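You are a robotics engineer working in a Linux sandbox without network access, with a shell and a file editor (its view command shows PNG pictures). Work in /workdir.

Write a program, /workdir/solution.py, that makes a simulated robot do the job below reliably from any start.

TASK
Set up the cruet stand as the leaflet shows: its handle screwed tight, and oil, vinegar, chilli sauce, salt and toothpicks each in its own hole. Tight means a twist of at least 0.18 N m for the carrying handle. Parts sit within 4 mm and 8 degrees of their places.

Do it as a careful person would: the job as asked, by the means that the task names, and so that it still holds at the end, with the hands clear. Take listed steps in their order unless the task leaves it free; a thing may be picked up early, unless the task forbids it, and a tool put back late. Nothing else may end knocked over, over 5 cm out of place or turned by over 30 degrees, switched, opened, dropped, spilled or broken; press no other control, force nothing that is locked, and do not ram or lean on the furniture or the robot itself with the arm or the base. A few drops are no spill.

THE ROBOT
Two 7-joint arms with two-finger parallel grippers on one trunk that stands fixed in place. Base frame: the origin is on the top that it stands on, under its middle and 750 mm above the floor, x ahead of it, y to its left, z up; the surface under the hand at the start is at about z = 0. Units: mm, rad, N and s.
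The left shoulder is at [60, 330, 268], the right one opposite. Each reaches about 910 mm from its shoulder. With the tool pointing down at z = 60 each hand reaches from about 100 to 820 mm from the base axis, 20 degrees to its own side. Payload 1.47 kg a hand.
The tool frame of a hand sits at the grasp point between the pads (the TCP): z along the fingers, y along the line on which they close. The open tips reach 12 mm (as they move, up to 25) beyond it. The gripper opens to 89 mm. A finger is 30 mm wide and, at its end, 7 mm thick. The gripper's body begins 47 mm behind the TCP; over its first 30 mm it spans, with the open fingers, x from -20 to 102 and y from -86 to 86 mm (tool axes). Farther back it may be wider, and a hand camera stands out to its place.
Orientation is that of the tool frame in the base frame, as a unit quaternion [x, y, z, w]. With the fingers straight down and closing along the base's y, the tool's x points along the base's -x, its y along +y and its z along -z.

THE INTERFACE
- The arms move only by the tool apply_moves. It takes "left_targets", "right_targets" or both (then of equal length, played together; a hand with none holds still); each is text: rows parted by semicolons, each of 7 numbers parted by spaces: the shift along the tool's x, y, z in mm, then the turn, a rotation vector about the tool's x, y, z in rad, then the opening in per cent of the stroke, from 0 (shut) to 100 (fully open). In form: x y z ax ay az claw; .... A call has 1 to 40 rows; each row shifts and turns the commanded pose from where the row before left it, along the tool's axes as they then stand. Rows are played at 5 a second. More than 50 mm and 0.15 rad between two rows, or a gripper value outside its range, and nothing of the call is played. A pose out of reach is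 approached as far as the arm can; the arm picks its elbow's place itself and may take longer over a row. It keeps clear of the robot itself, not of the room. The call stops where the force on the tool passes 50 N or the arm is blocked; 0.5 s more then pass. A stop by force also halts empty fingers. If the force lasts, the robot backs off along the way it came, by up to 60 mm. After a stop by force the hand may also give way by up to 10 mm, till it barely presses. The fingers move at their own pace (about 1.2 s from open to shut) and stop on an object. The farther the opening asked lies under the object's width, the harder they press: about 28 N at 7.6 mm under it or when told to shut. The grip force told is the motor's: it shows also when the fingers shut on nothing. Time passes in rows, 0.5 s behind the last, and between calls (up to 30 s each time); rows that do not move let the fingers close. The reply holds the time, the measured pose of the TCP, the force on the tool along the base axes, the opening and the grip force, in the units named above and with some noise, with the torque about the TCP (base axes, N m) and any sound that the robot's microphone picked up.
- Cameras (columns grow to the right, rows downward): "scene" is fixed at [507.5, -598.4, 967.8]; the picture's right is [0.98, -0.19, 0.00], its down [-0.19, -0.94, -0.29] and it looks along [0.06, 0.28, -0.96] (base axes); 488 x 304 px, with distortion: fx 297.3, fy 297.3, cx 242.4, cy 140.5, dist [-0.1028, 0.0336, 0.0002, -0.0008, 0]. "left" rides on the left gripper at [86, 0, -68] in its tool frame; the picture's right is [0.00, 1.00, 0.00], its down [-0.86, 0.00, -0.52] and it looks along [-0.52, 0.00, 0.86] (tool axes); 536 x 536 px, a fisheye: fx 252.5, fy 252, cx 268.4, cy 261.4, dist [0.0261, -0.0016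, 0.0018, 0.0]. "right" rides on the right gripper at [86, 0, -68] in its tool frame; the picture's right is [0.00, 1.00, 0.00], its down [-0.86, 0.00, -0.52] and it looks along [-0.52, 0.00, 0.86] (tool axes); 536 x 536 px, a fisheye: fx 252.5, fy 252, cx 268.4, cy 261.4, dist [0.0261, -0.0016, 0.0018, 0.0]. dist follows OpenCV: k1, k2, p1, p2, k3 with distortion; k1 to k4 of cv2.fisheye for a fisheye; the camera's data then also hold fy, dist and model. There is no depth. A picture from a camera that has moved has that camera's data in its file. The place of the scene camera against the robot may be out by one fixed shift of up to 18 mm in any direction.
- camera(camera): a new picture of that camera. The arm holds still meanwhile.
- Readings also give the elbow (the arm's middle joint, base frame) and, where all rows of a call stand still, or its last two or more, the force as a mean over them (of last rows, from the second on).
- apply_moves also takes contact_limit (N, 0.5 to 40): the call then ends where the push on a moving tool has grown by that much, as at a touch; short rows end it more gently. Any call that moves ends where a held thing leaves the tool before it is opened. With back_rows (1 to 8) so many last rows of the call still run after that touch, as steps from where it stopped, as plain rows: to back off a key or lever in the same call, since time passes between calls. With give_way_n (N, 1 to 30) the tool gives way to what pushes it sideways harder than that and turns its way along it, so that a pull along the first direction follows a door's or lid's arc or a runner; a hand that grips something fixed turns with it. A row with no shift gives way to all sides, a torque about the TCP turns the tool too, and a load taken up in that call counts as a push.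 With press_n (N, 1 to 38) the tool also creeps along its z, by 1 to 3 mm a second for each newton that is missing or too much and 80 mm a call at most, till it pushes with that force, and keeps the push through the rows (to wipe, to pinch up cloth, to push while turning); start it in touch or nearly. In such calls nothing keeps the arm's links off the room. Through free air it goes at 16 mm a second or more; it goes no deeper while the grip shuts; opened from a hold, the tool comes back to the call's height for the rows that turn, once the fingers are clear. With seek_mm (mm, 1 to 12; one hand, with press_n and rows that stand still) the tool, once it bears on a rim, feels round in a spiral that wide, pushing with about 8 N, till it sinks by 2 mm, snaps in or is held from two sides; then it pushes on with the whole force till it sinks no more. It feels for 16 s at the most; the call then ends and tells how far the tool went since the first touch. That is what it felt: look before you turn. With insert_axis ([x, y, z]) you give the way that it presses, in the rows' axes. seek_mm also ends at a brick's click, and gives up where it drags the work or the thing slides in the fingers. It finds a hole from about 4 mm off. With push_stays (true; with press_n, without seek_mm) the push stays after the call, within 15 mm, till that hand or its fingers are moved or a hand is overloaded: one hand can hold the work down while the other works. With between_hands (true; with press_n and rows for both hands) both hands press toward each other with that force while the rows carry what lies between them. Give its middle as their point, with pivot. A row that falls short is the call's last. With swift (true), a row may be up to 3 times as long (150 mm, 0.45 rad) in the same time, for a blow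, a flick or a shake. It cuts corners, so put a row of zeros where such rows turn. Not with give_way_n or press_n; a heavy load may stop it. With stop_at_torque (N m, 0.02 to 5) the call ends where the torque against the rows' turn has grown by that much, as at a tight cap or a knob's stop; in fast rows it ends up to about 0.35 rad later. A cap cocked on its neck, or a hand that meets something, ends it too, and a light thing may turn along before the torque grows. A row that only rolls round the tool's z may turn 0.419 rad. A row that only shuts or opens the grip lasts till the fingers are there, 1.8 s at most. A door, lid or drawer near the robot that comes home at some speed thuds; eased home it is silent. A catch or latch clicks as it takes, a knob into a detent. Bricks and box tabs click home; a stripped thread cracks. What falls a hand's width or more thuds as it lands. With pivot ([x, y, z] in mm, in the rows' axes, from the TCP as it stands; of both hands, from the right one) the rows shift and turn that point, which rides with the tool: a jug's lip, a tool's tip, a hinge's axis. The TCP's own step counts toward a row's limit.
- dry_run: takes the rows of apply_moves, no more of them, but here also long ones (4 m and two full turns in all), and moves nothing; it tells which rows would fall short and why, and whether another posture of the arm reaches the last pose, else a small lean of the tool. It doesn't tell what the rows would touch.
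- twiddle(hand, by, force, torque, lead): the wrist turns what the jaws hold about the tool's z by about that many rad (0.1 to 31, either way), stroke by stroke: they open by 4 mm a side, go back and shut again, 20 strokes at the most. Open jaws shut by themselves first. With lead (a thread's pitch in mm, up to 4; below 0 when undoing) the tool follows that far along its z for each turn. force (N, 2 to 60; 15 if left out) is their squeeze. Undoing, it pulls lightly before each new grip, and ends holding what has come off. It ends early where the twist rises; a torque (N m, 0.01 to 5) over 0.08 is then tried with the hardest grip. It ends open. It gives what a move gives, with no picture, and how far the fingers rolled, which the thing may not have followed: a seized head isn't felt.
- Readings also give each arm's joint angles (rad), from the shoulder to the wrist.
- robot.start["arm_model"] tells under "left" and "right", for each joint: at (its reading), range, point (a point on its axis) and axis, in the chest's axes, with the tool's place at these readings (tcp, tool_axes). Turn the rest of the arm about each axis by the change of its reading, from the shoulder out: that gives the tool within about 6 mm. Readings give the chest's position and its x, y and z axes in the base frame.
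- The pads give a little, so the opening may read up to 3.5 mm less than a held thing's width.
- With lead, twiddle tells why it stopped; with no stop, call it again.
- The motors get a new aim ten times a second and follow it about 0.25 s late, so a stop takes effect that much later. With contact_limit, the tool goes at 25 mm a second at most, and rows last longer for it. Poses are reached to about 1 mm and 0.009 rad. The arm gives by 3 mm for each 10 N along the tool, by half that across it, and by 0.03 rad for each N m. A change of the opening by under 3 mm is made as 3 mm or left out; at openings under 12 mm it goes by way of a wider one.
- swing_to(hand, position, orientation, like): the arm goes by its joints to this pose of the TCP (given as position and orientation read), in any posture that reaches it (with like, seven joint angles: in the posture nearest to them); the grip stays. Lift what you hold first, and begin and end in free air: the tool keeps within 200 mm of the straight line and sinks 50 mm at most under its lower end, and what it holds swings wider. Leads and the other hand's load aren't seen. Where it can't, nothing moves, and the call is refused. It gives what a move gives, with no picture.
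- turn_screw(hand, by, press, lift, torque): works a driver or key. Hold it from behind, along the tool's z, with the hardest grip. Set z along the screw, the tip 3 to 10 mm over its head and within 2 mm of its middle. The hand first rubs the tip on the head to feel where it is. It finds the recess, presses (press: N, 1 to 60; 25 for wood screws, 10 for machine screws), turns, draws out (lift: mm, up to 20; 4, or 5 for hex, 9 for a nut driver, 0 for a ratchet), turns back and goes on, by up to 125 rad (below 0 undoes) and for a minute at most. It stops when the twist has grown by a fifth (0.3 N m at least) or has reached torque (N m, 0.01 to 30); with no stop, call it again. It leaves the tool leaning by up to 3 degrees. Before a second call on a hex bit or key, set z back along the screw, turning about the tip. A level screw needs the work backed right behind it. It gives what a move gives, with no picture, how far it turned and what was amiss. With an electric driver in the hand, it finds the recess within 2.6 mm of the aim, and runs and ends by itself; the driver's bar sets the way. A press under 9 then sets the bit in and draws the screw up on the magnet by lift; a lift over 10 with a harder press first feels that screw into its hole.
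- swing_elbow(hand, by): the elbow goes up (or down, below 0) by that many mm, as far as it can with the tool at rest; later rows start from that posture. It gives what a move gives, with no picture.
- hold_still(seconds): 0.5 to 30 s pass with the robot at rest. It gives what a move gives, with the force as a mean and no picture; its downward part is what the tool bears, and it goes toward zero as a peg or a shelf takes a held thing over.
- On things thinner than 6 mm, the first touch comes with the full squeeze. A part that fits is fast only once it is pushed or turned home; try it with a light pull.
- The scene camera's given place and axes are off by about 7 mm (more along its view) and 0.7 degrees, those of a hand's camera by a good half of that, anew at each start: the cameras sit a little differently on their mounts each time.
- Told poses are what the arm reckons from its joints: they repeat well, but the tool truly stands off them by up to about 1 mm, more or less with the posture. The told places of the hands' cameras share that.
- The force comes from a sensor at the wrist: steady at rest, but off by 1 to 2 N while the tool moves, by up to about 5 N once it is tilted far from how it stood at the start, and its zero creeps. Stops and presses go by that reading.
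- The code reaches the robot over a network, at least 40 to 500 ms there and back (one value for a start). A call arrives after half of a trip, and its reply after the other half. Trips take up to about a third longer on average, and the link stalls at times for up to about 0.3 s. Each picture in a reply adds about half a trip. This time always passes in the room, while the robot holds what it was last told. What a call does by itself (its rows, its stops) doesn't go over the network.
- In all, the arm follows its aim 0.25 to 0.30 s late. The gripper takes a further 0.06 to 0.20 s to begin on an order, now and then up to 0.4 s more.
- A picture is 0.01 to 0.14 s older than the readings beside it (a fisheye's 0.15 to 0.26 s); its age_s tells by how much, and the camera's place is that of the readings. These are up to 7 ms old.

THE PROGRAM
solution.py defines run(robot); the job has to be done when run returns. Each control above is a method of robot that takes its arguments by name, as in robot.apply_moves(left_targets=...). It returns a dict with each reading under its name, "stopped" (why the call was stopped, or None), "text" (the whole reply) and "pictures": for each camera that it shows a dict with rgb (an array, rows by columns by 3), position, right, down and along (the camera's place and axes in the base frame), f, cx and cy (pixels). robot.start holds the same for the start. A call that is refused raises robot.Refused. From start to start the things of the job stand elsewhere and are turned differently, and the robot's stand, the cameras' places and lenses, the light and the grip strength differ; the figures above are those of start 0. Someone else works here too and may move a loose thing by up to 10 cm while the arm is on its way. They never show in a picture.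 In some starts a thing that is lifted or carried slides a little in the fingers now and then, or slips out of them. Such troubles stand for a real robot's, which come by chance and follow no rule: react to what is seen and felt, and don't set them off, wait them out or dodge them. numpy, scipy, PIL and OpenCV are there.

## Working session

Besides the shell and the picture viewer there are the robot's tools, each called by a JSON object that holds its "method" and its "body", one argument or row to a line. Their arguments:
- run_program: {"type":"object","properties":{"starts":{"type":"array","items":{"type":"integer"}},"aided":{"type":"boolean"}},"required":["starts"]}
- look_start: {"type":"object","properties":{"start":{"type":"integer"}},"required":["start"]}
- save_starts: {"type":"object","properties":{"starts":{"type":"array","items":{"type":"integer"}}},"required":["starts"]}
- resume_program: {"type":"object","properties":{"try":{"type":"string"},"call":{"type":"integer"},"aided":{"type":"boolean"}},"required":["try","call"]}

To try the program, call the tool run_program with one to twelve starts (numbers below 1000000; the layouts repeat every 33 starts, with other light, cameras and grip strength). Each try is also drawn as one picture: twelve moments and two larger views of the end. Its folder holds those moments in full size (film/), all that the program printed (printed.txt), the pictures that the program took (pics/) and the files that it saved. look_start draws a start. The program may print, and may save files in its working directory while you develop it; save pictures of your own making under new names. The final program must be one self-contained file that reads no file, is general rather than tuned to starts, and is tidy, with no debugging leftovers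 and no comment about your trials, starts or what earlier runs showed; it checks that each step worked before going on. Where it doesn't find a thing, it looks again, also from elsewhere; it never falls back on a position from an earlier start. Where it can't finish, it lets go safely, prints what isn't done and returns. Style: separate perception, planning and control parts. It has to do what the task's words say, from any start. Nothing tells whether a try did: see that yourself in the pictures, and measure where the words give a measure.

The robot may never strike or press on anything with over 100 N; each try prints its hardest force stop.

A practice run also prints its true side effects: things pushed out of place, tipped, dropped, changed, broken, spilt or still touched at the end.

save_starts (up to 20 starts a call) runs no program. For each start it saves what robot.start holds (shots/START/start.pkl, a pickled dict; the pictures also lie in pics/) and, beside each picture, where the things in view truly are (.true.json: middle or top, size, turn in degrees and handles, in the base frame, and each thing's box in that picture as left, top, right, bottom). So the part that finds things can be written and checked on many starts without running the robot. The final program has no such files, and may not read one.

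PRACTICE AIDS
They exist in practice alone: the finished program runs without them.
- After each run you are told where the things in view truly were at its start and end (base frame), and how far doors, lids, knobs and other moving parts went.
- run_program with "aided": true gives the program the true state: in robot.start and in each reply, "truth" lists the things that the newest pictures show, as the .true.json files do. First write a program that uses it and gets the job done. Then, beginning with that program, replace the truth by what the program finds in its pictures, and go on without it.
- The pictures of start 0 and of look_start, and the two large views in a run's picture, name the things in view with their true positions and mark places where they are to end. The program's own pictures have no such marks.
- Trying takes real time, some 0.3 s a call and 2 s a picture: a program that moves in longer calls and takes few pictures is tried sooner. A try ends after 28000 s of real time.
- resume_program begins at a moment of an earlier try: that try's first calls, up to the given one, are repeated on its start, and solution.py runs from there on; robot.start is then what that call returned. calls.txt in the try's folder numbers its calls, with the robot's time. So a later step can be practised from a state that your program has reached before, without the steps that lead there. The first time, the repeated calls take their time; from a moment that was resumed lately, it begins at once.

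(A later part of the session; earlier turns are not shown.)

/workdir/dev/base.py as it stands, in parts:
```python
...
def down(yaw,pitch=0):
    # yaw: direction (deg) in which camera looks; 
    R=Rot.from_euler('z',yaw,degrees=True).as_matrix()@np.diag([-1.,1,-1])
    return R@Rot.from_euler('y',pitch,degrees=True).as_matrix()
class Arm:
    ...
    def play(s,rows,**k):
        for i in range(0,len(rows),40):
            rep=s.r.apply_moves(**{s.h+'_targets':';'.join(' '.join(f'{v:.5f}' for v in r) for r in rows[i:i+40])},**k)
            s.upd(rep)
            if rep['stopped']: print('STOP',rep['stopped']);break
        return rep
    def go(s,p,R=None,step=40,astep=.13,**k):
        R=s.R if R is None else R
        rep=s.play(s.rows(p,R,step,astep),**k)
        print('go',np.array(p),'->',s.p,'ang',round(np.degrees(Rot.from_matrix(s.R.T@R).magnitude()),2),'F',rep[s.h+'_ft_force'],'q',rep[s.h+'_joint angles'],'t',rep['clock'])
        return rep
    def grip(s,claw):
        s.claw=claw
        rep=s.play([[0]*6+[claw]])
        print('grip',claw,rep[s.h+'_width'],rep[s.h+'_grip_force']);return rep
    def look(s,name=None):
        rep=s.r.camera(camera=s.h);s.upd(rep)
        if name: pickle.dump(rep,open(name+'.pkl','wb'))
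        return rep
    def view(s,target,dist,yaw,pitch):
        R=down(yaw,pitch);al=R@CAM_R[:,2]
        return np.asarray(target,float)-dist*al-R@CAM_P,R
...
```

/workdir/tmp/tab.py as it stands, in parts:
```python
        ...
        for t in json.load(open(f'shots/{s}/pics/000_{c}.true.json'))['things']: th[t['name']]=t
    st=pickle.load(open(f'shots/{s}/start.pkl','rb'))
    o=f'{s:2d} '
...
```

{"method": "run_program", "body": {
  "starts": [1],
  "aided": true
}}

```text
start 1: the program ran to its end; ended at 28 s after 25 calls; force stops 0; side effects: none; picture: runs/004_start1/film.png
truly, at the start (base frame, mm): cruet base middle [510.0, 390.0, 37.0], turned -37.0 degrees; cruet plate middle [680.0, 254.0, 10.0], turned -133.0 degrees; olive oil cruet middle [304.0, 374.0, 63.0], turned -42.0 degrees; vinegar cruet middle [462.0, 262.0, 63.0], turned 38.0 degrees; chilli sauce cruet middle [430.0, 522.0, 48.0], turned -154.0 degrees; salt shaker middle [355.0, 501.0, 35.0], turned -110.0 degrees; toothpick holder middle [433.0, 623.0, 38.0], turned 96.0 degrees; carrying handle middle [380.0, 302.0, 14.0], turned -155.0 degrees; leaflet middle [271.0, 88.0, 133.0], turned 130.0 degrees
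truly, at the end (base frame, mm): cruet base middle [510.0, 390.0, 37.0], turned -37.0 degrees; cruet plate middle [680.0, 254.0, 10.0], turned -133.0 degrees; vinegar cruet middle [462.0, 262.0, 63.0], turned 38.0 degrees; chilli sauce cruet middle [430.0, 522.0, 48.0], turned -154.0 degrees; salt shaker middle [355.0, 501.0, 35.0], turned -110.0 degrees; toothpick holder middle [433.0, 623.0, 38.0], turned 96.0 degrees; carrying handle middle [380.0, 302.0, 14.0], turned -155.0 degrees; leaflet middle [271.0, 88.0, 133.0], turned 130.0 degrees
rip_force: 0.1
right_joint angles: [-0.752, 0.784, 1.15, 1.4, -0.71, 1.407, -2.745]
right_elbow: [254.9, -447.1, 461.0]
left joints allow a turn about the tool's z of: [1.396, -6.283]
chest position: [-0.0, -0.1, 268.0]
chest axes: [[1.0, 0.0, 0.0], [0.0, 1.0, 0.0], [0.0, 0.0, 1.0]] dict_keys(['stopped', 'text', 'clock', 'left_position', 'left_orientation', 'left_ft_force', 'left_torque', 'left_width', 'left_grip_force', 'left_joint angles', 'left_elbow', 'right_position', 'right_orientation', 'right_ft_force', 'right_torque', 'right_width', 'right_grip_force', 'right_joint angles', 'right_elbow', "left joints allow a turn about the tool's z of", 'chest position', 'chest axes', 'truth', 'pictures'])
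go [548.08 390.   197.42] -> [548.8 389.4 197.5] ang 0.17 F [-0.5, -1.4, -0.2] q [2.381, -0.873, -2.026, 1.281, -0.607, 1.948, -2.833] t 4.0
go [461.58 390.   184.56] -> [461.  390.1 184.2] ang 0.43 F [-0.1, -0.1, -0.1] q [1.274, -0.672, -1.258, 2.307, -0.703, 1.173, -2.731] t 6.2
go [718.08 254.   177.42] -> [655.4 285.7 178.2] ang 7.36 F [-0.7, -1.1, 0.0] q [3.04, -1.196, -2.257, 0.401, -0.716, 2.08, -2.909] t 8.9
go [631.58 254.   164.56] -> [631.3 254.3 165.5] ang 0.38 F [0.0, 0.4, 0.0] q [2.32, -1.044, -1.676, 1.604, -1.047, 1.468, -2.414] t 11.1
go [418.08 302.   181.42] -> [418.5 302.5 180.4] ang 0.51 F [-1.0, -1.6, -0.3] q [1.941, -1.0, -1.496, 1.958, -0.648, 1.819, -2.381] t 13.6
go [331.58 302.   168.56] -> [331.5 301.5 168.9] ang 0.26 F [0.5, 0.1, -0.1] q [1.297, -1.241, -0.988, 2.69, -0.911, 1.511, -2.22] t 15.9
go [500 300 330] -> [500.7 300.4 330.2] ang 0.47 F [0.4, 0.3, 0.3] q [1.805, -0.853, -1.155, 1.819, -0.766, 1.71, -2.445] t 18.3
go [500 300 330] -> [499.2 300.3 329. ] ang 12.62 F [0.1, 0.1, 0.0] q [2.513, -1.693, -0.532, 1.749, -1.511, 2.604, -3.06] t 21.0
go [358.05 161.04 333.62] -> [498.1 298.5 328.2] ang 82.13 F [0.2, -0.1, 0.0] q [2.615, -1.745, -0.435, 1.749, -1.595, 2.707, -3.06] t 22.0
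go [329.71 220.48 193.05] -> [496.6 299.  327.4] ang 81.73 F [0.1, 0.1, 0.1] q [2.611, -1.749, -0.436, 1.756, -1.59, 2.707, -3.061] t 23.4
go [409.71  70.48 213.05] -> [496.6 298.9 327.4] ang 81.73 F [0.0, 0.0, 0.0] q [2.613, -1.749, -0.436, 1.756, -1.59, 2.707, -3.061] t 24.9
go [239.71 170.48 303.05] -> [487.8 293.9 326.3] ang 79.18 F [0.1, 0.2, 0.0] q [2.615, -1.763, -0.429, 1.784, -1.553, 2.709, -3.06] t 26.4
go [349.71  40.48 303.05] -> [487.9 294.  326.4] ang 79.34 F [0.0, 0.1, 0.1] q [2.615, -1.763, -0.429, 1.784, -1.553, 2.709, -3.06] t 27.8
```

```bash
cd /workdir; ls runs/004_start1 runs/004_start1/pics; head -c 2500 runs/004_start1/printed.txt; cat runs/004_start1/calls.txt | cut -c1-200 | head; cat > dev/mont.py <<'E'
import cv2,sys,numpy as np
out=sys.argv[1];cols=int(sys.argv[2]);sc=float(sys.argv[3])
ims=[cv2.imread(f) for f in sys.argv[4:]]
h=max(i.shape[0] for i in ims);w=max(i.shape[1] for i in ims)
ims=[cv2.copyMakeBorder(i,0,h-i.shape[0],0,w-i.shape[1],0) for i in ims]
ims=[cv2.resize(i,None,fx=sc,fy=sc,interpolation=cv2.INTER_CUBIC if sc>1 else cv2.INTER_AREA) for i in ims]
for i,f in zip(ims,sys.argv[4:]): cv2.putText(i,f.split('/')[-1][:-4],(3,14),0,0.5,(0,255,255),1)
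while len(ims)%cols: ims.append(np.zeros_like(ims[0]))
cv2.imwrite(out,np.vstack([np.hstack(ims[i:i+cols]) for i in range(0,len(ims),cols)]))
E
```

```text
runs/004_start1:
base_obl.pkl
base_top.pkl
calls.txt
film
film.png
handle_obl.pkl
handle_top.pkl
leaflet.pkl
leaflet2.pkl
leaflet3.pkl
leaflet4.pkl
leaflet5.pkl
pics
plate_obl.pkl
plate_top.pkl
printed.txt
solution.py

runs/004_start1/pics:
000_left.json
000_left.png
000_right.json
000_right.png
000_scene.json
000_scene.png
003_left.json
003_left.png
006_left.json
006_left.png
008_left.json
008_left.png
010_left.json
010_left.png
013_left.json
013_left.png
015_left.json
015_left.png
020_left.json
020_left.png
023_left.json
023_left.png
025_left.json
025_left.png
027_left.json
027_left.png
029_left.json
029_left.png
<class 'list'> [{'name': 'cruet base', 'centre': [510.0, 390.0, 37.0], 'size': [200.0, 120.0, 74.0], 'yaw': -37.0, 'tilt': 0, 'foot_top_z': [0.0, 74.0]}, {'name': 'cruet plate', 'centre': [680.0, 254.0, 10.0], 'size': [200.0, 120.0, 20.0], 'yaw': -133.0, 'tilt': 0, 'foot_top_z': [0.0, 20.0]}, {'name': 'olive oil cruet', 'centre': [304.0, 374.0, 63.0], 'size': [45.0, 45.0, 125.0], 'yaw': -42.0, 'tilt': 0, 'foot_top_z': [0.0, 125.0]}, {'name': 'vinegar cruet', 'centre': [462.0, 262.0, 63.0], 'size': [45.0, 45.0, 125.0], 'yaw': 38.0, 'tilt': 0, 'foot_top_z': [0.0, 125.0]}, {'name': 'chilli sauce cruet', 'centre': [430.0, 522.0, 48.0], 'size': [33.0, 33.0, 95.0], 'yaw': -154.0, 'tilt': 0, 'foot_top_z': [0.0, 95.0]}, {'name': 'salt shaker', 'centre': [355.0, 501.0, 35.0], 'size': [34.0, 34.0, 70.0], 'yaw': -110.0, 'tilt': 0, 'foot_top_z': [0.0, 70.0]}, {'name': 'toothpick holder', 'centre': [433.0, 623.0, 38.0], 'size': [28.0, 28.0, 76.0], 'yaw': 96.0, 'tilt': 0, 'foot_top_z': [0.0, 76.0]}, {'name': 'carrying handle',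 'centre': [380.0, 302.0, 14.0], 'size': [28.0, 28.0, 110.0], 'yaw': -155.0, 'tilt': 90, 'foot_top_z': [0.0, 28.0]}, {'name': 'leaflet', 'centre': [271.0, 88.0, 133.0], 'size': [420.0, 193.0, 265.0], 'yaw': 130.0, 'tilt': 0, 'foot_top_z': [0.0, 265.0]}]
['Refused', 'start']
go [400 300 380] -> [400.7 299.7 380.2] ang 0.2 F [0.0, -0.2, -0.5] q [1.201, -0.684, -0.721, 2.0, -0.433, 1.682, -2.587] t 1.5
clock: 1.5
left_position: [400.7, 299.7, 380.2]
left_orientation: [-0.001, 1.0, 0.001, -0.001]
left_ft_force: [0.0, -0.2, -0.5]
left_torque: [0.01, 0.0, 0.01]
left_width: 88.7
left_grip_force: 0.0
left_joint angles: [1.201, -0.684, -0.721, 2.0, -0.433, 1.682, -2.587]
left_elbow: [35.9, 487.0, 520.0]
right_position: [665.0, -329.9, 215.9]
right_orientation: [0.0, 1.0, 0.0, 0.0]
right_ft_force: [0.1, -0.2, -0.1]
right_torque: [0.03, 0.01, -0.01]
right_width: 88.7
right_grip_force: 0.1
right_joint angles: [-0.752, 0.784, 1.15, 1.4, -0.71, 1.407, -2.745]
right_elbow: [254.9, -447.1, 461.0]
left joints allow a turn about the tool's z of: [1.396, -6.283]
chest position: [-0.0, -0.1, 268.0]
chest axes: [[1.0, 0.0, 0.0], [0.0, 1.0, 0.0], [0.0, 0.0, 1.0]] dict_keys(['stopped', 'text', 'clock', 'left_position', 'left_orientation', 'left_ft_force', 'left_torque', 'left_width', 'left_grip_force', 'left_joint angles', 'left_elbow', 'right_position', 'right_orientation', 'right_ft_force', 'right_torque', 'right_width', 'right_grip_force', 'right_joint angles', 'right1 1.5 s apply_moves
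2 4.0 s apply_moves
3 4.3 s camera
4 6.2 s apply_moves
5 6.4 s camera
6 8.9 s apply_moves
7 9.2 s camera
8 11.1 s apply_moves
9 11.4 s camera
10 13.6 s apply_moves
```

```bash
cd /workdir; python3 dev/mont.py tmp/m.png 3 1 runs/004_start1/pics/0{03,06,08,10,13,15,20,23,29}_left.png
```

```text
(no output)
```

View /workdir/tmp/m.png

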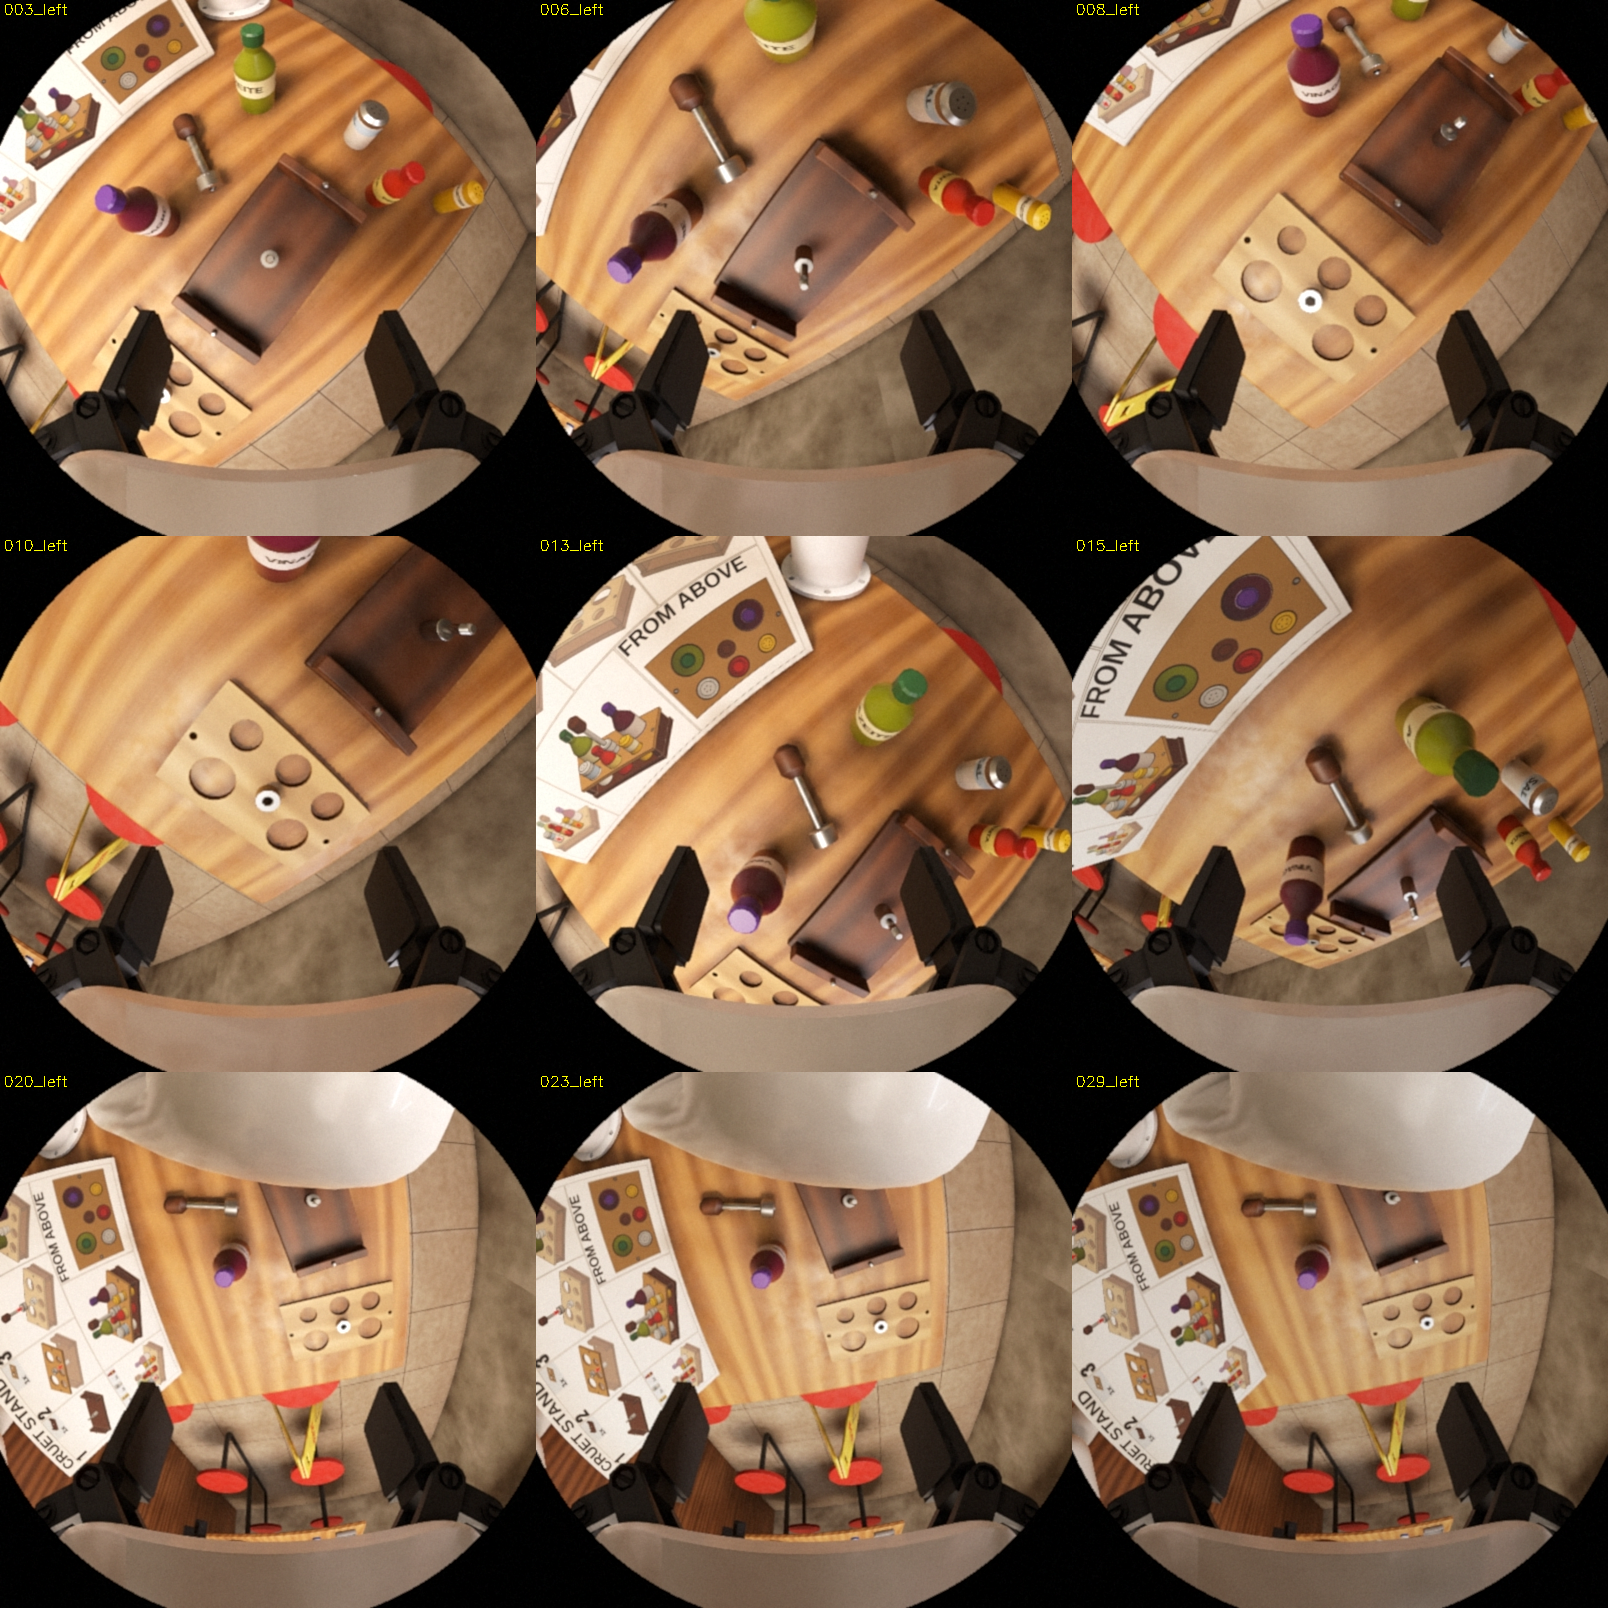

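```bash
cd /workdir; cat > dev/e2.py <<'E'
def run(robot):
    a=Arm(robot,'left')
    a.go([450,300,380],down(0))
    a.go([450,300,380],down(110))
    a.go([450,300,380],down(220))
    yw=np.radians(130); u=np.array([np.cos(yw),np.sin(yw),0]); n=np.array([np.sin(yw),-np.cos(yw),0])
    c=np.array([271,88,133.])
    p,R=a.view(c,330,220,-8); a.go(p,R); a.look('leaflet')
    for i,(du,dv) in enumerate([(-130,60),(0,60),(130,60),(130,-60),(0,-60),(-130,-60)]):
        p,R=a.view(c+u*du+dv*np.array([0,0,.8])-n*dv*.6,200,220,-5); a.go(p,R); a.look(f'leaflet{i}')
    a.go([450,300,330],down(220))
    a.go([450,300,330],down(110))
    a.go([450,300,330],down(20))
    for i,(tg,d,yaw,pt) in enumerate([([510,390,30],220,53,-20),([510,390,30],200,-20,-5),([680,254,10],170,-10,-20),([680,254,10],170,47,-10),([680,254,10],160,-20,10)]):
        p,R=a.view(tg,d,yaw,pt); p[2]=max(p[2],60)
        a.go([a.p[0],a.p[1],220]); a.go([p[0],p[1],220],R)
        if i<2: p[2]=max(p[2],160)
        a.go(p,R); a.look(f'o{i}')
E
cat dev/base.py dev/e2.py > solution.py
```

```text
(no output)
```

{"method": "run_program", "body": {
  "starts": [1],
  "aided": true
}}

```text
start 1: the program ran to its end; ended at 69 s after 40 calls; force stops 0; side effects: none; picture: runs/005_start1/film.png
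truly, at the start (base frame, mm): cruet base middle [510.0, 390.0, 37.0], turned -37.0 degrees; cruet plate middle [680.0, 254.0, 10.0], turned -133.0 degrees; olive oil cruet middle [304.0, 374.0, 63.0], turned -42.0 degrees; vinegar cruet middle [462.0, 262.0, 63.0], turned 38.0 degrees; chilli sauce cruet middle [430.0, 522.0, 48.0], turned -154.0 degrees; salt shaker middle [355.0, 501.0, 35.0], turned -110.0 degrees; toothpick holder middle [433.0, 623.0, 38.0], turned 96.0 degrees; carrying handle middle [380.0, 302.0, 14.0], turned -155.0 degrees; leaflet middle [271.0, 88.0, 133.0], turned 130.0 degrees
truly, at the end (base frame, mm): cruet base middle [510.0, 390.0, 37.0], turned -37.0 degrees; cruet plate middle [680.0, 254.0, 10.0], turned -133.0 degrees; olive oil cruet middle [304.0, 374.0, 63.0], turned -42.0 degrees; vinegar cruet middle [462.0, 262.0, 63.0], turned 38.0 degrees; chilli sauce cruet middle [430.0, 522.0, 48.0], turned -154.0 degrees; salt shaker middle [355.0, 501.0, 35.0], turned -110.0 degrees; toothpick holder middle [433.0, 623.0, 38.0], turned 96.0 degrees; carrying handle middle [380.0, 302.0, 14.0], turned -155.0 degrees; leaflet middle [271.0, 88.0, 133.0], turned 130.0 degrees
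, -0.147, 2.14, 0.099, 1.007, 1.326] t 25.8
go [450 300 330] -> [448.6 300.2 328.3] ang 0.29 F [0.1, 0.2, 0.4] q [0.604, -0.344, -0.443, 2.063, -0.145, 1.389, 0.909] t 29.4
go [450 300 330] -> [450.  300.2 329.4] ang 0.12 F [0.1, 0.3, 0.1] q [0.99, -0.428, -0.738, 2.042, -0.284, 1.433, -0.881] t 33.2
go [450 300 330] -> [450.3 300.  328.9] ang 0.08 F [0.1, 0.1, 0.1] q [1.337, -0.618, -0.937, 2.026, -0.485, 1.52, -2.269] t 36.6
go [450.3 300.  220. ] -> [449.8 300.5 220.8] ang 0.28 F [0.2, 0.2, 0.2] q [1.342, -0.618, -1.087, 2.29, -0.576, 1.234, -2.234] t 38.1
go [469.55 336.32 220.  ] -> [469.8 335.4 219.4] ang 0.26 F [-0.2, 1.1, 0.7] q [1.066, -0.483, -0.846, 2.414, -0.798, 1.065, -1.555] t 40.1
go [469.55 336.32 160.  ] -> [469.  337.4 160.2] ang 0.29 F [-0.5, 1.0, 0.3] q [1.107, -0.37, -0.974, 2.499, -0.841, 0.869, -1.51] t 41.3
go [469.  337.4 220. ] -> [469.1 336.5 219.5] ang 0.32 F [0.0, 0.9, 0.1] q [1.066, -0.487, -0.85, 2.412, -0.794, 1.07, -1.564] t 42.9
go [485.26 399.   220.  ] -> [486.  399.1 219.7] ang 0.22 F [-0.1, 0.3, -0.1] q [1.365, -0.866, -1.243, 2.203, -0.838, 1.302, -3.012] t 45.9
go [485.26 399.   160.  ] -> [484.6 398.9 160.9] ang 0.22 F [0.2, 0.2, 0.1] q [1.391, -0.867, -1.379, 2.297, -0.93, 1.164, -2.978] t 47.1
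go [484.6 398.9 220. ] -> [484.5 399.4 219.6] ang 0.11 F [0.3, 0.4, -0.1] q [1.347, -0.855, -1.236, 2.211, -0.829, 1.292, -3.018] t 48.7
go [652.14 258.91 220.  ] -> [651.6 258.4 220. ] ang 0.53 F [0.2, 1.0, -0.1] q [2.093, -0.733, -1.707, 1.868, -0.949, 0.956, -2.618] t 51.5
go [652.14 258.91  82.2 ] -> [652.7 258.7  82.8] ang 0.26 F [-0.2, 0.5, 0.5] q [2.236, -0.878, -1.993, 1.948, -1.239, 0.726, -2.429] t 53.1
go [652.7 258.7 220. ] -> [652.7 257.6 219.6] ang 0.11 F [0.2, 0.9, -0.1] q [2.091, -0.738, -1.707, 1.869, -0.956, 0.948, -2.604] t 55.9
go [669.55 242.79 220.  ] -> [669.9 243.4 220. ] ang 0.35 F [0.2, 0.2, 0.5] q [2.578, -0.7, -2.054, 1.473, -0.81, 1.319, -1.712] t 58.6
go [669.55 242.79  86.01] -> [669.6 242.8  86.8] ang 0.15 F [0.1, 0.4, 0.3] q [2.602, -0.852, -2.178, 1.621, -0.965, 1.08, -1.587] t 61.1
go [669.6 242.8 220. ] -> [669.4 242.2 220. ] ang 0.0 F [0.0, 0.4, 0.2] q [2.573, -0.703, -2.049, 1.473, -0.803, 1.319, -1.712] t 63.3
go [694.29 248.8  220.  ] -> [694.  248.  219.7] ang 0.25 F [-0.1, -0.6, 0.4] q [2.927, -1.15, -1.81, 0.649, -1.112, 1.937, -3.058] t 66.2
go [694.29 248.8   77.34] -> [694.  250.2  76.9] ang 0.12 F [-0.1, -0.7, 0.3] q [2.726, -1.307, -1.827, 1.028, -1.175, 1.667, -2.925] t 68.0
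```

```bash
cd /workdir; cat > dev/cam.py <<'E'
import numpy as np, cv2, pickle, json
def load(png):
    d=json.load(open(png[:-4]+'.json'));d['rgb']=cv2.imread(png)[:,:,::-1].copy();return d
def axes(pic):
    M=np.array([pic['right'],pic['down'],pic['along']],float);u,_,v=np.linalg.svd(M);return u@v
def project(pic,P):
    P=np.asarray(P,float);c=(P-np.array(pic['position']))@axes(pic).T
    x,y,z=c[...,0],c[...,1],c[...,2];k=pic['dist']
    if pic['model']=='fisheye':
        r=np.hypot(x,y)+1e-9;t=np.arctan2(r,z);t2=t*t
        s=t*(1+t2*(k[0]+t2*(k[1]+t2*(k[2]+t2*k[3]))))/r;u,v=x*s,y*s
    else:
        x=x/z;y=y/z;r2=x*x+y*y;s=1+r2*(k[0]+r2*(k[1]+r2*k[4]))
        u=x*s+2*k[2]*x*y+k[3]*(r2+2*x*x);v=y*s+k[2]*(r2+2*y*y)+2*k[3]*x*y
    return np.stack([pic['f']*u+pic['cx'],pic['fy']*v+pic['cy']],-1)
def rect(pic,o,u,v,ur,vr,res):
    a=np.arange(ur[0],ur[1],res);b=np.arange(vr[0],vr[1],res)
    P=np.array(o,float)+a[None,:,None]*np.array(u,float)+b[:,None,None]*np.array(v,float)
    uv=project(pic,P).astype(np.float32)
    return cv2.remap(pic['rgb'],uv[...,0],uv[...,1],cv2.INTER_CUBIC)
E
cat > tmp/a.py <<'E'
import sys;sys.path.insert(0,'dev')
from cam import *
yw=np.radians(130); u=np.array([np.cos(yw),np.sin(yw),0]); n=np.array([np.sin(yw),-np.cos(yw),0])
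c=np.array([271,88,133.]); vv=-(np.array([0,0,265.])-n*170); vv/=np.linalg.norm(vv)
ims=[]
for i,(du,dv) in enumerate([(-130,60),(0,60),(130,60),(130,-60),(0,-60),(-130,-60)]):
    pic=pickle.load(open(f'runs/005_start1/leaflet{i}.pkl','rb'))['pictures']['left']
    ims.append(rect(pic,c+u*du*1.07-vv*dv*1.1,u,vv,(-85,85),(-95,95),0.33)[:,:,::-1])
cv2.imwrite('tmp/m.png',np.vstack([np.hstack(ims[:3]),np.hstack(ims[:2:-1])]))
E
python3 tmp/a.py; ls runs/005_start1/pics | grep png | tr '\n' ' '
```

```text
000_left.png 000_right.png 000_scene.png 007_left.png 009_left.png 012_left.png 014_left.png 016_left.png 019_left.png 021_left.png 030_left.png 035_left.png 040_left.png 046_left.png 051_left.png 
```

View /workdir/tmp/m.png

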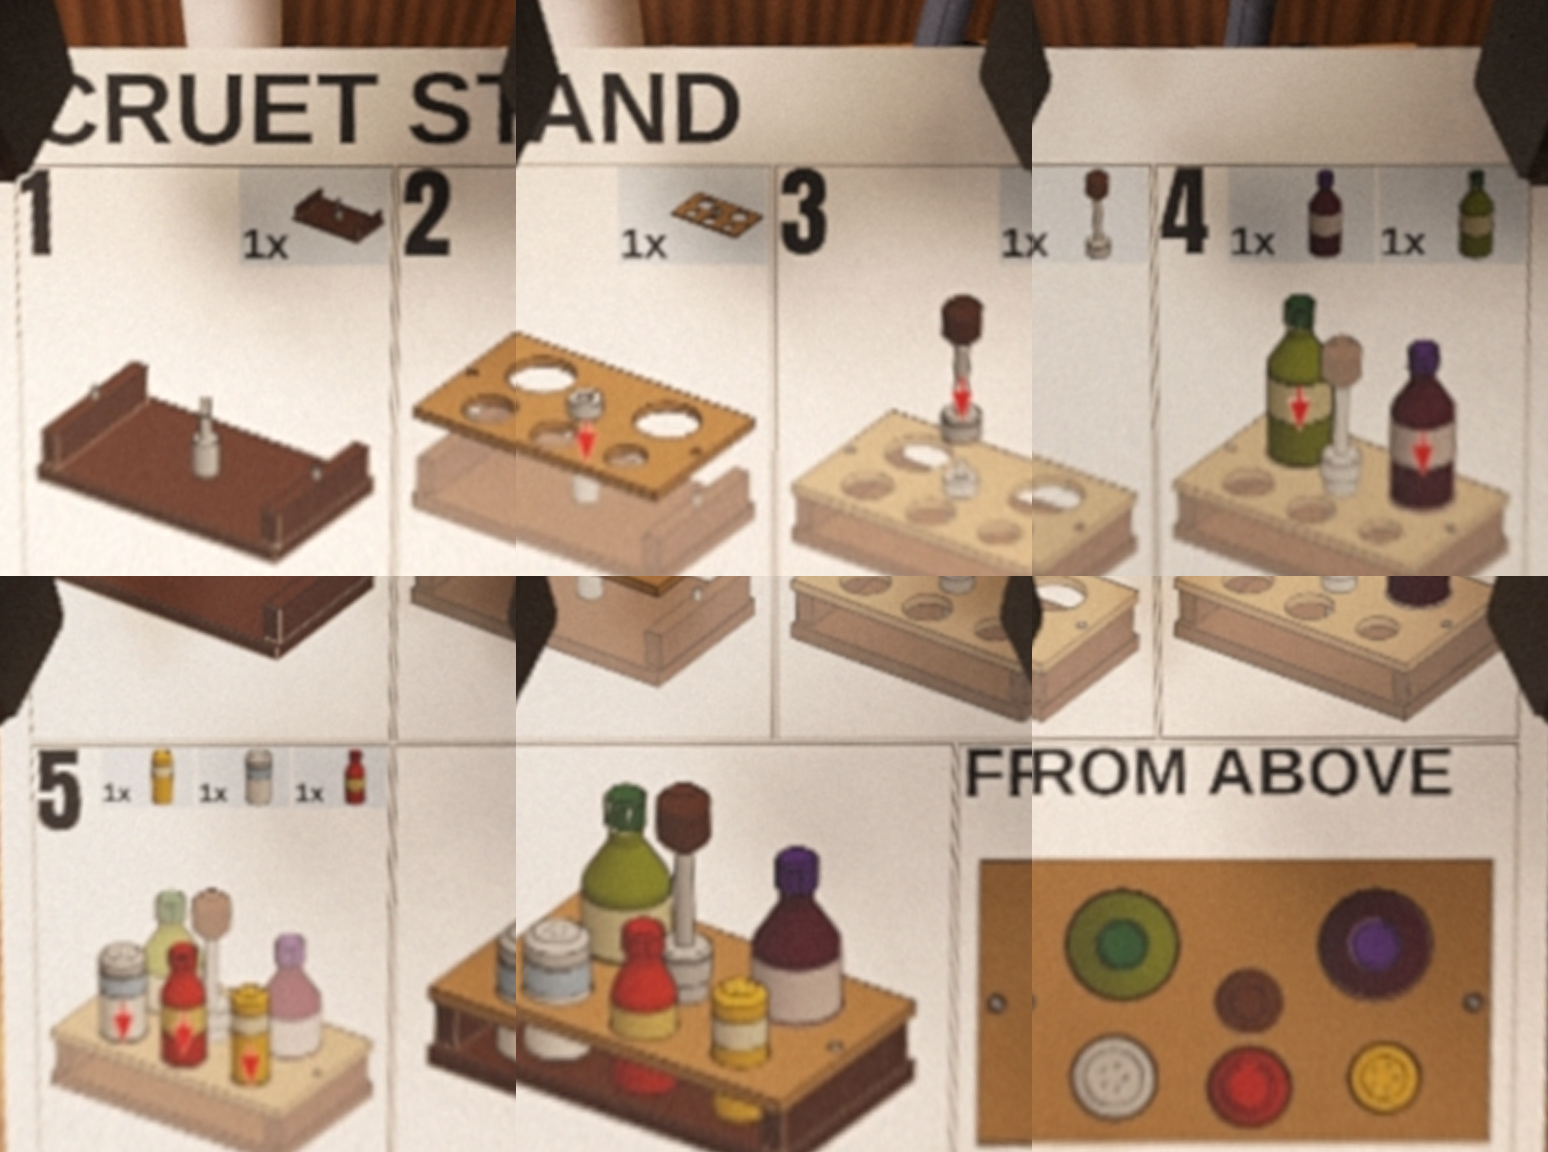

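```bash
cd /workdir; cat > tmp/a.py <<'E'
import cv2,numpy as np
ims=[cv2.resize(cv2.imread(f'runs/005_start1/pics/{n}_left.png')[130:400,130:400],None,fx=2,fy=2,interpolation=cv2.INTER_CUBIC) for n in ['030','035','040','046','051']]
ims.append(cv2.resize(cv2.imread(f'runs/004_start1/pics/013_left.png')[180:330,200:350],(540,540),interpolation=cv2.INTER_CUBIC))
cv2.imwrite('tmp/m.png',np.vstack([np.hstack(ims[:3]),np.hstack(ims[3:])]))
E
python3 tmp/a.py
```

```text
(no output)
```

View /workdir/tmp/m.png

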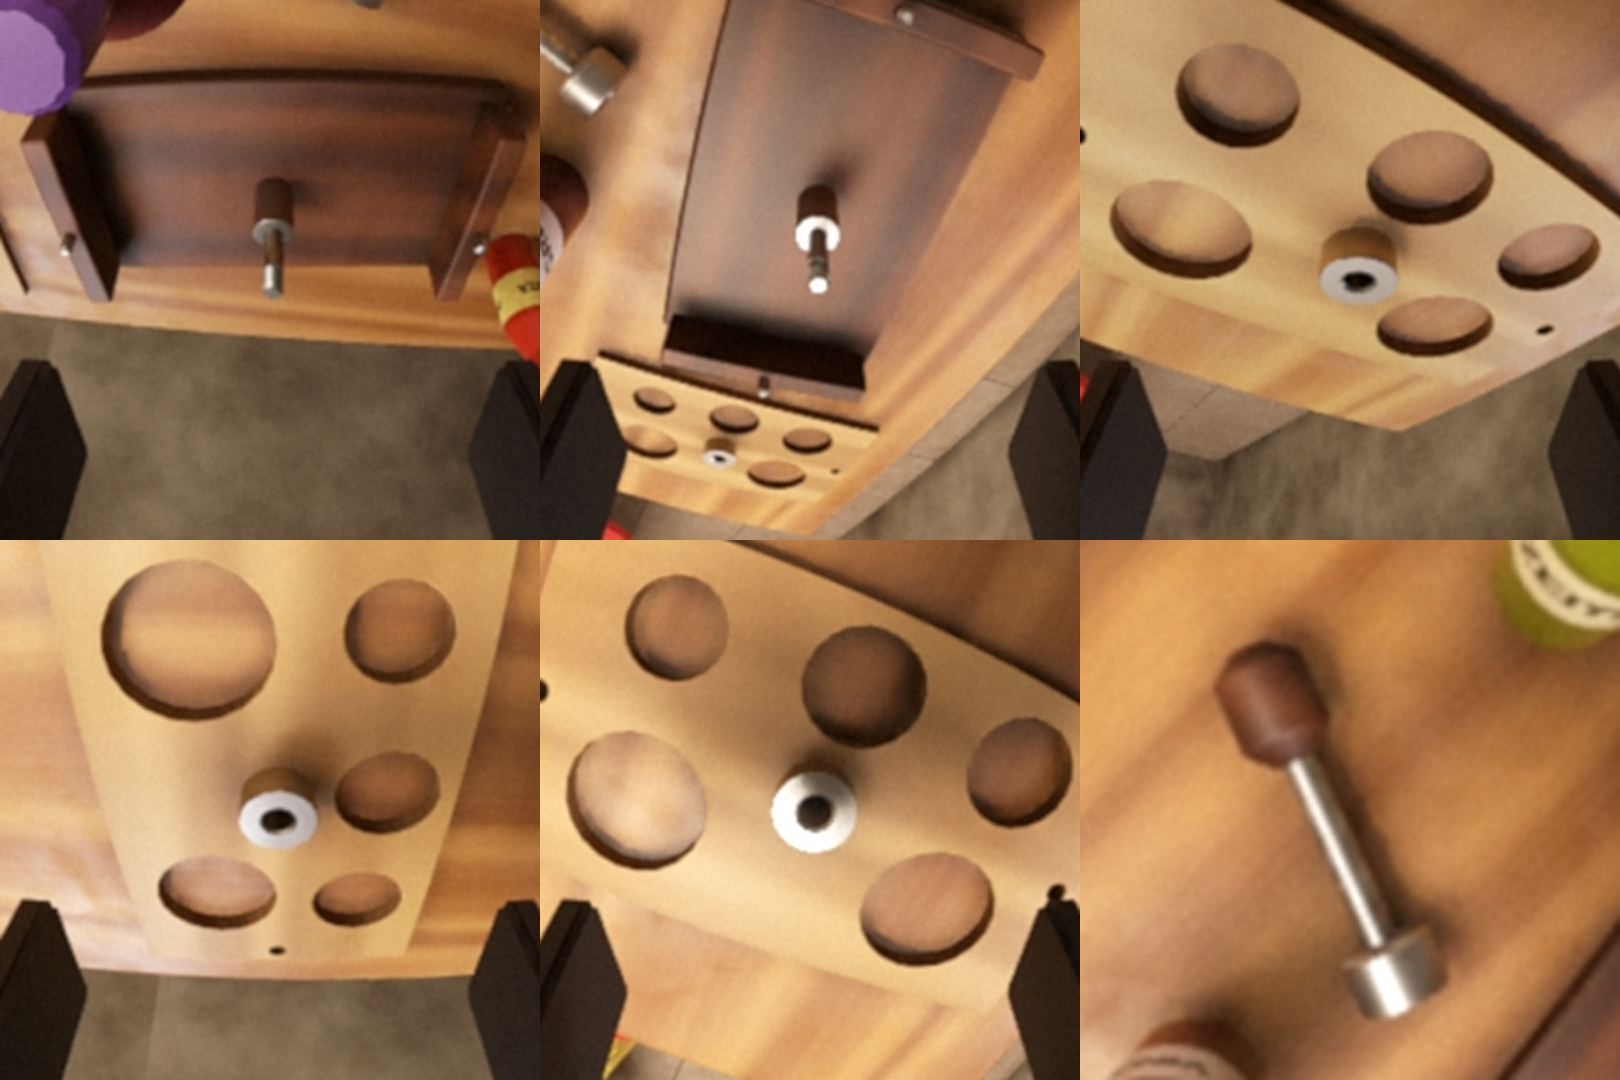

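```bash
cd /workdir; cat > tmp/a.py <<'E'
import sys;sys.path.insert(0,'dev')
from cam import *
ims=[]
for s in range(40):
    st=pickle.load(open(f'shots/{s}/start.pkl','rb'))
    t=[t for t in json.load(open(f'shots/{s}/pics/000_scene.true.json'))['things'] if t['name']=='leaflet'][0]
    yw=np.radians(t['yaw']); u=np.array([np.cos(yw),np.sin(yw),0]); n=np.array([np.sin(yw),-np.cos(yw),0])
    c=np.array(t['centre']); vv=-(np.array([0,0,265.])-n*170); vv/=np.linalg.norm(vv)
    best=None
    for cam in ['scene','left','right']:
        pic=st['pictures'][cam]
        q=c+u*135+vv*100
        uv=project(pic,q); d=pic['position']-q
        nn=np.cross(vv,u); sc=pic['f']/np.linalg.norm(d)*abs(nn@d)/np.linalg.norm(d)
        if cam!='scene' and not(20<uv[1]<300 and np.hypot(uv[0]-268,uv[1]-261)<230): sc=0
        if best is None or sc>best[0]: best=(sc,pic)
    im=rect(best[1],q,u,vv,(-90,90),(-60,60),1)[:,:,::-1].copy()
    cv2.putText(im,str(s),(3,14),0,0.5,(0,255,255),1);ims.append(im)
cv2.imwrite('tmp/m.png',np.vstack([np.hstack(ims[i:i+8]) for i in range(0,40,8)]))
E
python3 tmp/a.py; python3 -c "import torch" ; python3 -c "import numba"; python3 -c "import matplotlib; print(matplotlib.__version__)"; pip list 2>/dev/null | head -40; which gcc
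```

```text
Traceback (most recent call last):
  File "<string>", line 1, in <module>
    import torch
ModuleNotFoundError: No module named 'torch'
Traceback (most recent call last):
  File "<string>", line 1, in <module>
    import numba
ModuleNotFoundError: No module named 'numba'
Traceback (most recent call last):
  File "<string>", line 1, in <module>
    import matplotlib; print(matplotlib.__version__)
    ^^^^^^^^^^^^^^^^^
ModuleNotFoundError: No module named 'matplotlib'
which: no gcc in (/usr/local/sbin:/usr/local/bin:/usr/sbin:/usr/bin:/sbin:/bin)
```

View /workdir/tmp/m.png

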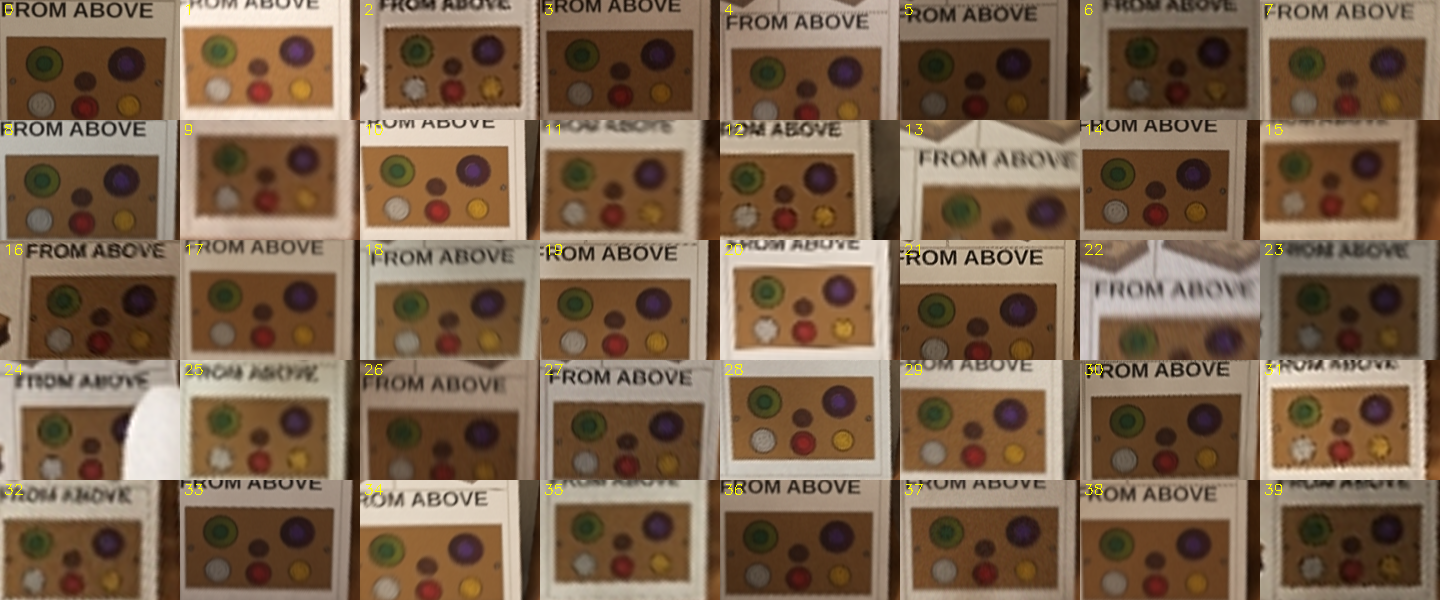

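```bash
cd /workdir; cat > dev/e3.py <<'E'
def run(robot):
    a=Arm(robot,'right')
    T={t['name']:t for t in robot.start['truth']}
    l=Arm(robot,'left'); l.go([450,19,420]); l.go([400,400,420])
    a.go([400,-330,330],down(0))
    rows=a.rows([750,-330,100],down(-60),step=1000,astep=10)
    r=robot.dry_run(right_targets=';'.join(' '.join(f'{v:.5f}' for v in r) for r in rows)); print(r)
    rows=a.rows([500,-330,100],down(60),step=1000,astep=10)
    r=robot.dry_run(right_targets=';'.join(' '.join(f'{v:.5f}' for v in r) for r in rows)); print(r)
    rows=a.rows([150,-330,100],down(0),step=100,astep=10)
    r=robot.dry_run(right_targets=';'.join(' '.join(f'{v:.5f}' for v in r) for r in rows)); print(r)
    k=0
    def shot(tg,d,yaw,pt,zmin):
        nonlocal k
        p,R=a.view(tg,d,yaw,pt); p[2]=max(p[2],zmin)
        a.go([a.p[0],a.p[1],200]); a.go([p[0],p[1],200],R,step=50,astep=.149)
        a.play(a.rows(p,R)+[[0]*6+[100]]*2); a.look(f'v{k:02d}'); k+=1
    c=T['cruet base']['centre']
    for yaw,pt,d in [(-20,10,220),(29,-15,220),(75,20,200),(119,-10,220),(209,-10,220)]: shot(c,d,yaw,pt,120)
    c=T['cruet plate']['centre']
    for yaw,pt,d in [(209,10,190),(130,0,190),(0,0,190),(-30,25,190)]: shot(c,d,yaw,pt,70)
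    c=T['carrying handle']['centre']
    for yaw,pt,d in [(-31,10,160),(-20,-15,170),(59,20,160)]: shot(c,d,yaw,pt,70)
    for n in ['salt shaker','chilli sauce cruet','toothpick holder','vinegar cruet','olive oil cruet']:
        c=T[n]['centre']
        shot(c,190,0,-25,c[2]*2+45); shot(c,190,40,0,c[2]*2+45)
    a.go([a.p[0],a.p[1],250]); a.go([450,-330,250],down(0))
    for w in (100,60,30,0):
        a.grip(w); a.play([[0]*6+[w]]*2); a.look(f'g{w}')
    r=robot.swing_to(hand='right',position=[400,-400,300],orientation=Rot.from_matrix(down(-90)).as_quat().tolist()); print(r['text'])
    r=robot.swing_elbow(hand='right',by=-100); print(r['text'])
E
cat dev/base.py dev/e3.py > solution.py
```

```text
(no output)
```

{"method": "run_program", "body": {
  "starts": [38],
  "aided": true
}}

```text
start 38: the program ran to its end; ended at 118 s after 110 calls; force stops 0; side effects: none; picture: runs/006_start38/film.png
truly, at the start (base frame, mm): cruet base middle [484.0, -249.0, 37.0], turned -61.0 degrees; cruet plate middle [267.0, -414.0, 10.0], turned -129.0 degrees; olive oil cruet middle [755.0, -282.0, 63.0], turned -174.0 degrees; vinegar cruet middle [672.0, -232.0, 63.0], turned 174.0 degrees; chilli sauce cruet middle [633.0, -356.0, 48.0], turned 122.0 degrees; salt shaker middle [436.0, -429.0, 35.0], turned -118.0 degrees; toothpick holder middle [637.0, -153.0, 38.0], turned 157.0 degrees; carrying handle middle [586.0, -421.0, 14.0], turned -31.0 degrees; leaflet middle [256.0, -76.0, 133.0], turned 61.0 degrees
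truly, at the end (base frame, mm): cruet base middle [484.0, -249.0, 37.0], turned -61.0 degrees; cruet plate middle [267.0, -414.0, 10.0], turned -129.0 degrees; olive oil cruet middle [755.0, -282.0, 63.0], turned -174.0 degrees; vinegar cruet middle [672.0, -232.0, 63.0], turned 174.0 degrees; chilli sauce cruet middle [633.0, -356.0, 48.0], turned 122.0 degrees; salt shaker middle [436.0, -429.0, 35.0], turned -118.0 degrees; toothpick holder middle [637.0, -153.0, 38.0], turned 157.0 degrees; carrying handle middle [586.0, -421.0, 14.0], turned -31.0 degrees; leaflet middle [256.0, -76.0, 133.0], turned 61.0 degrees
2, -2.145] t 89.2
go [ 662.63 -239.86  200.  ] -> [ 662.  -241.2  200.1] ang 0.94 F [0.2, 0.1, -0.2] q [2.555, -1.559, -1.091, 1.372, -1.663, 2.033, -3.061] t 91.4
go [ 661.6 -240.5  200. ] -> [ 661.8 -240.9  199.4] ang 0.16 F [-0.2, 0.0, -0.2] q [2.543, -1.51, -1.15, 1.358, -1.602, 1.995, -3.06] t 93.5
go [ 703.92 -282.    200.  ] -> [ 703.4 -280.3  199.9] ang 0.57 F [-0.1, -0.4, 0.1] q [2.272, -1.648, -1.171, 1.749, -1.904, 1.676, -2.374] t 95.4
go [ 704.6 -282.3  200. ] -> [ 704.5 -282.5  200. ] ang 0.0 F [0.3, -0.5, 0.2] q [2.274, -1.662, -1.161, 1.747, -1.918, 1.684, -2.368] t 97.9
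go [ 745.63 -289.86  200.  ] -> [ 733.3 -288.8  200.4] ang 13.65 F [0.2, 0.0, 0.1] q [2.534, -1.391, -1.33, 1.155, -1.545, 1.744, -3.067] t 99.6
go [ 733.3 -288.7  250. ] -> [ 733.3 -289.   206.1] ang 0.49 F [0.1, 0.1, -0.3] q [2.538, -1.382, -1.326, 1.147, -1.539, 1.747, -3.06] t 101.6
go [ 450 -330  250] -> [ 449.1 -331.7  249.1] ang 0.41 F [0.1, 0.0, -0.2] q [1.81, -1.45, -0.991, 2.152, -1.126, 1.967, -2.197] t 103.9
grip 100 88.7 0.0
grip 60 52.7 0.0
grip 30 26.9 0.0
grip 0 0.0 19.8
clock: 116.5
left_position: [401.7, 400.1, 419.6]
left_orientation: [-0.001, 1.0, 0.0, 0.0]
left_ft_force: [0.0, 0.0, -0.5]
left_torque: [0.0, 0.0, 0.01]
left_width: 88.7
left_grip_force: 0.0
left_joint angles: [0.634, -0.496, -0.574, 1.859, -0.264, 1.703, -3.06]
left_elbow: [-3.8, 413.0, 547.2]
right_position: [400.2, -400.1, 300.0]
right_orientation: [0.707, 0.707, 0.0, -0.001]
right_ft_force: [-0.2, 0.1, -0.5]
right_torque: [-0.03, -0.02, -0.01]
right_width: 0.0
right_grip_force: 19.7
right_joint angles: [0.763, -0.651, -0.73, 2.241, -0.419, 1.433, -1.365]
right_elbow: [-21.9, -456.8, 525.1]
chest position: [-0.1, -0.0, 267.9]
chest axes: [[1.0, 0.0, 0.0], [0.0, 1.0, 0.0], [0.0, 0.0, 1.0]]
clock: 117.9
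left_position: [401.7, 400.0, 419.6]
left_orientation: [-0.001, 1.0, 0.0, 0.0]
left_ft_force: [0.0, 0.0, -0.3]
left_torque: [0.01, 0.01, 0.01]
left_width: 88.7
left_grip_force: 0.0
left_joint angles: [0.634, -0.496, -0.574, 1.859, -0.264, 1.703, -3.06]
left_elbow: [-4.1, 412.0, 547.0]
right_position: [400.0, -400.2, 299.8]
right_orientation: [0.708, 0.706, 0.001, -0.002]
right_ft_force: [-0.2, -0.3, -0.2]
right_torque: [0.04, -0.03, -0.01]
right_width: 0.0
right_grip_force: 19.7
right_joint angles: [1.314, -1.112, -0.908, 2.185, -0.801, 1.766, -0.97]
right_elbow: [37.0, -580.9, 427.2]
chest position: [-0.1, -0.0, 267.9]
chest axes: [[1.0, 0.0001, 0.0], [-0.0001, 1.0, 0.0], [0.0, 0.0, 1.0]]
```

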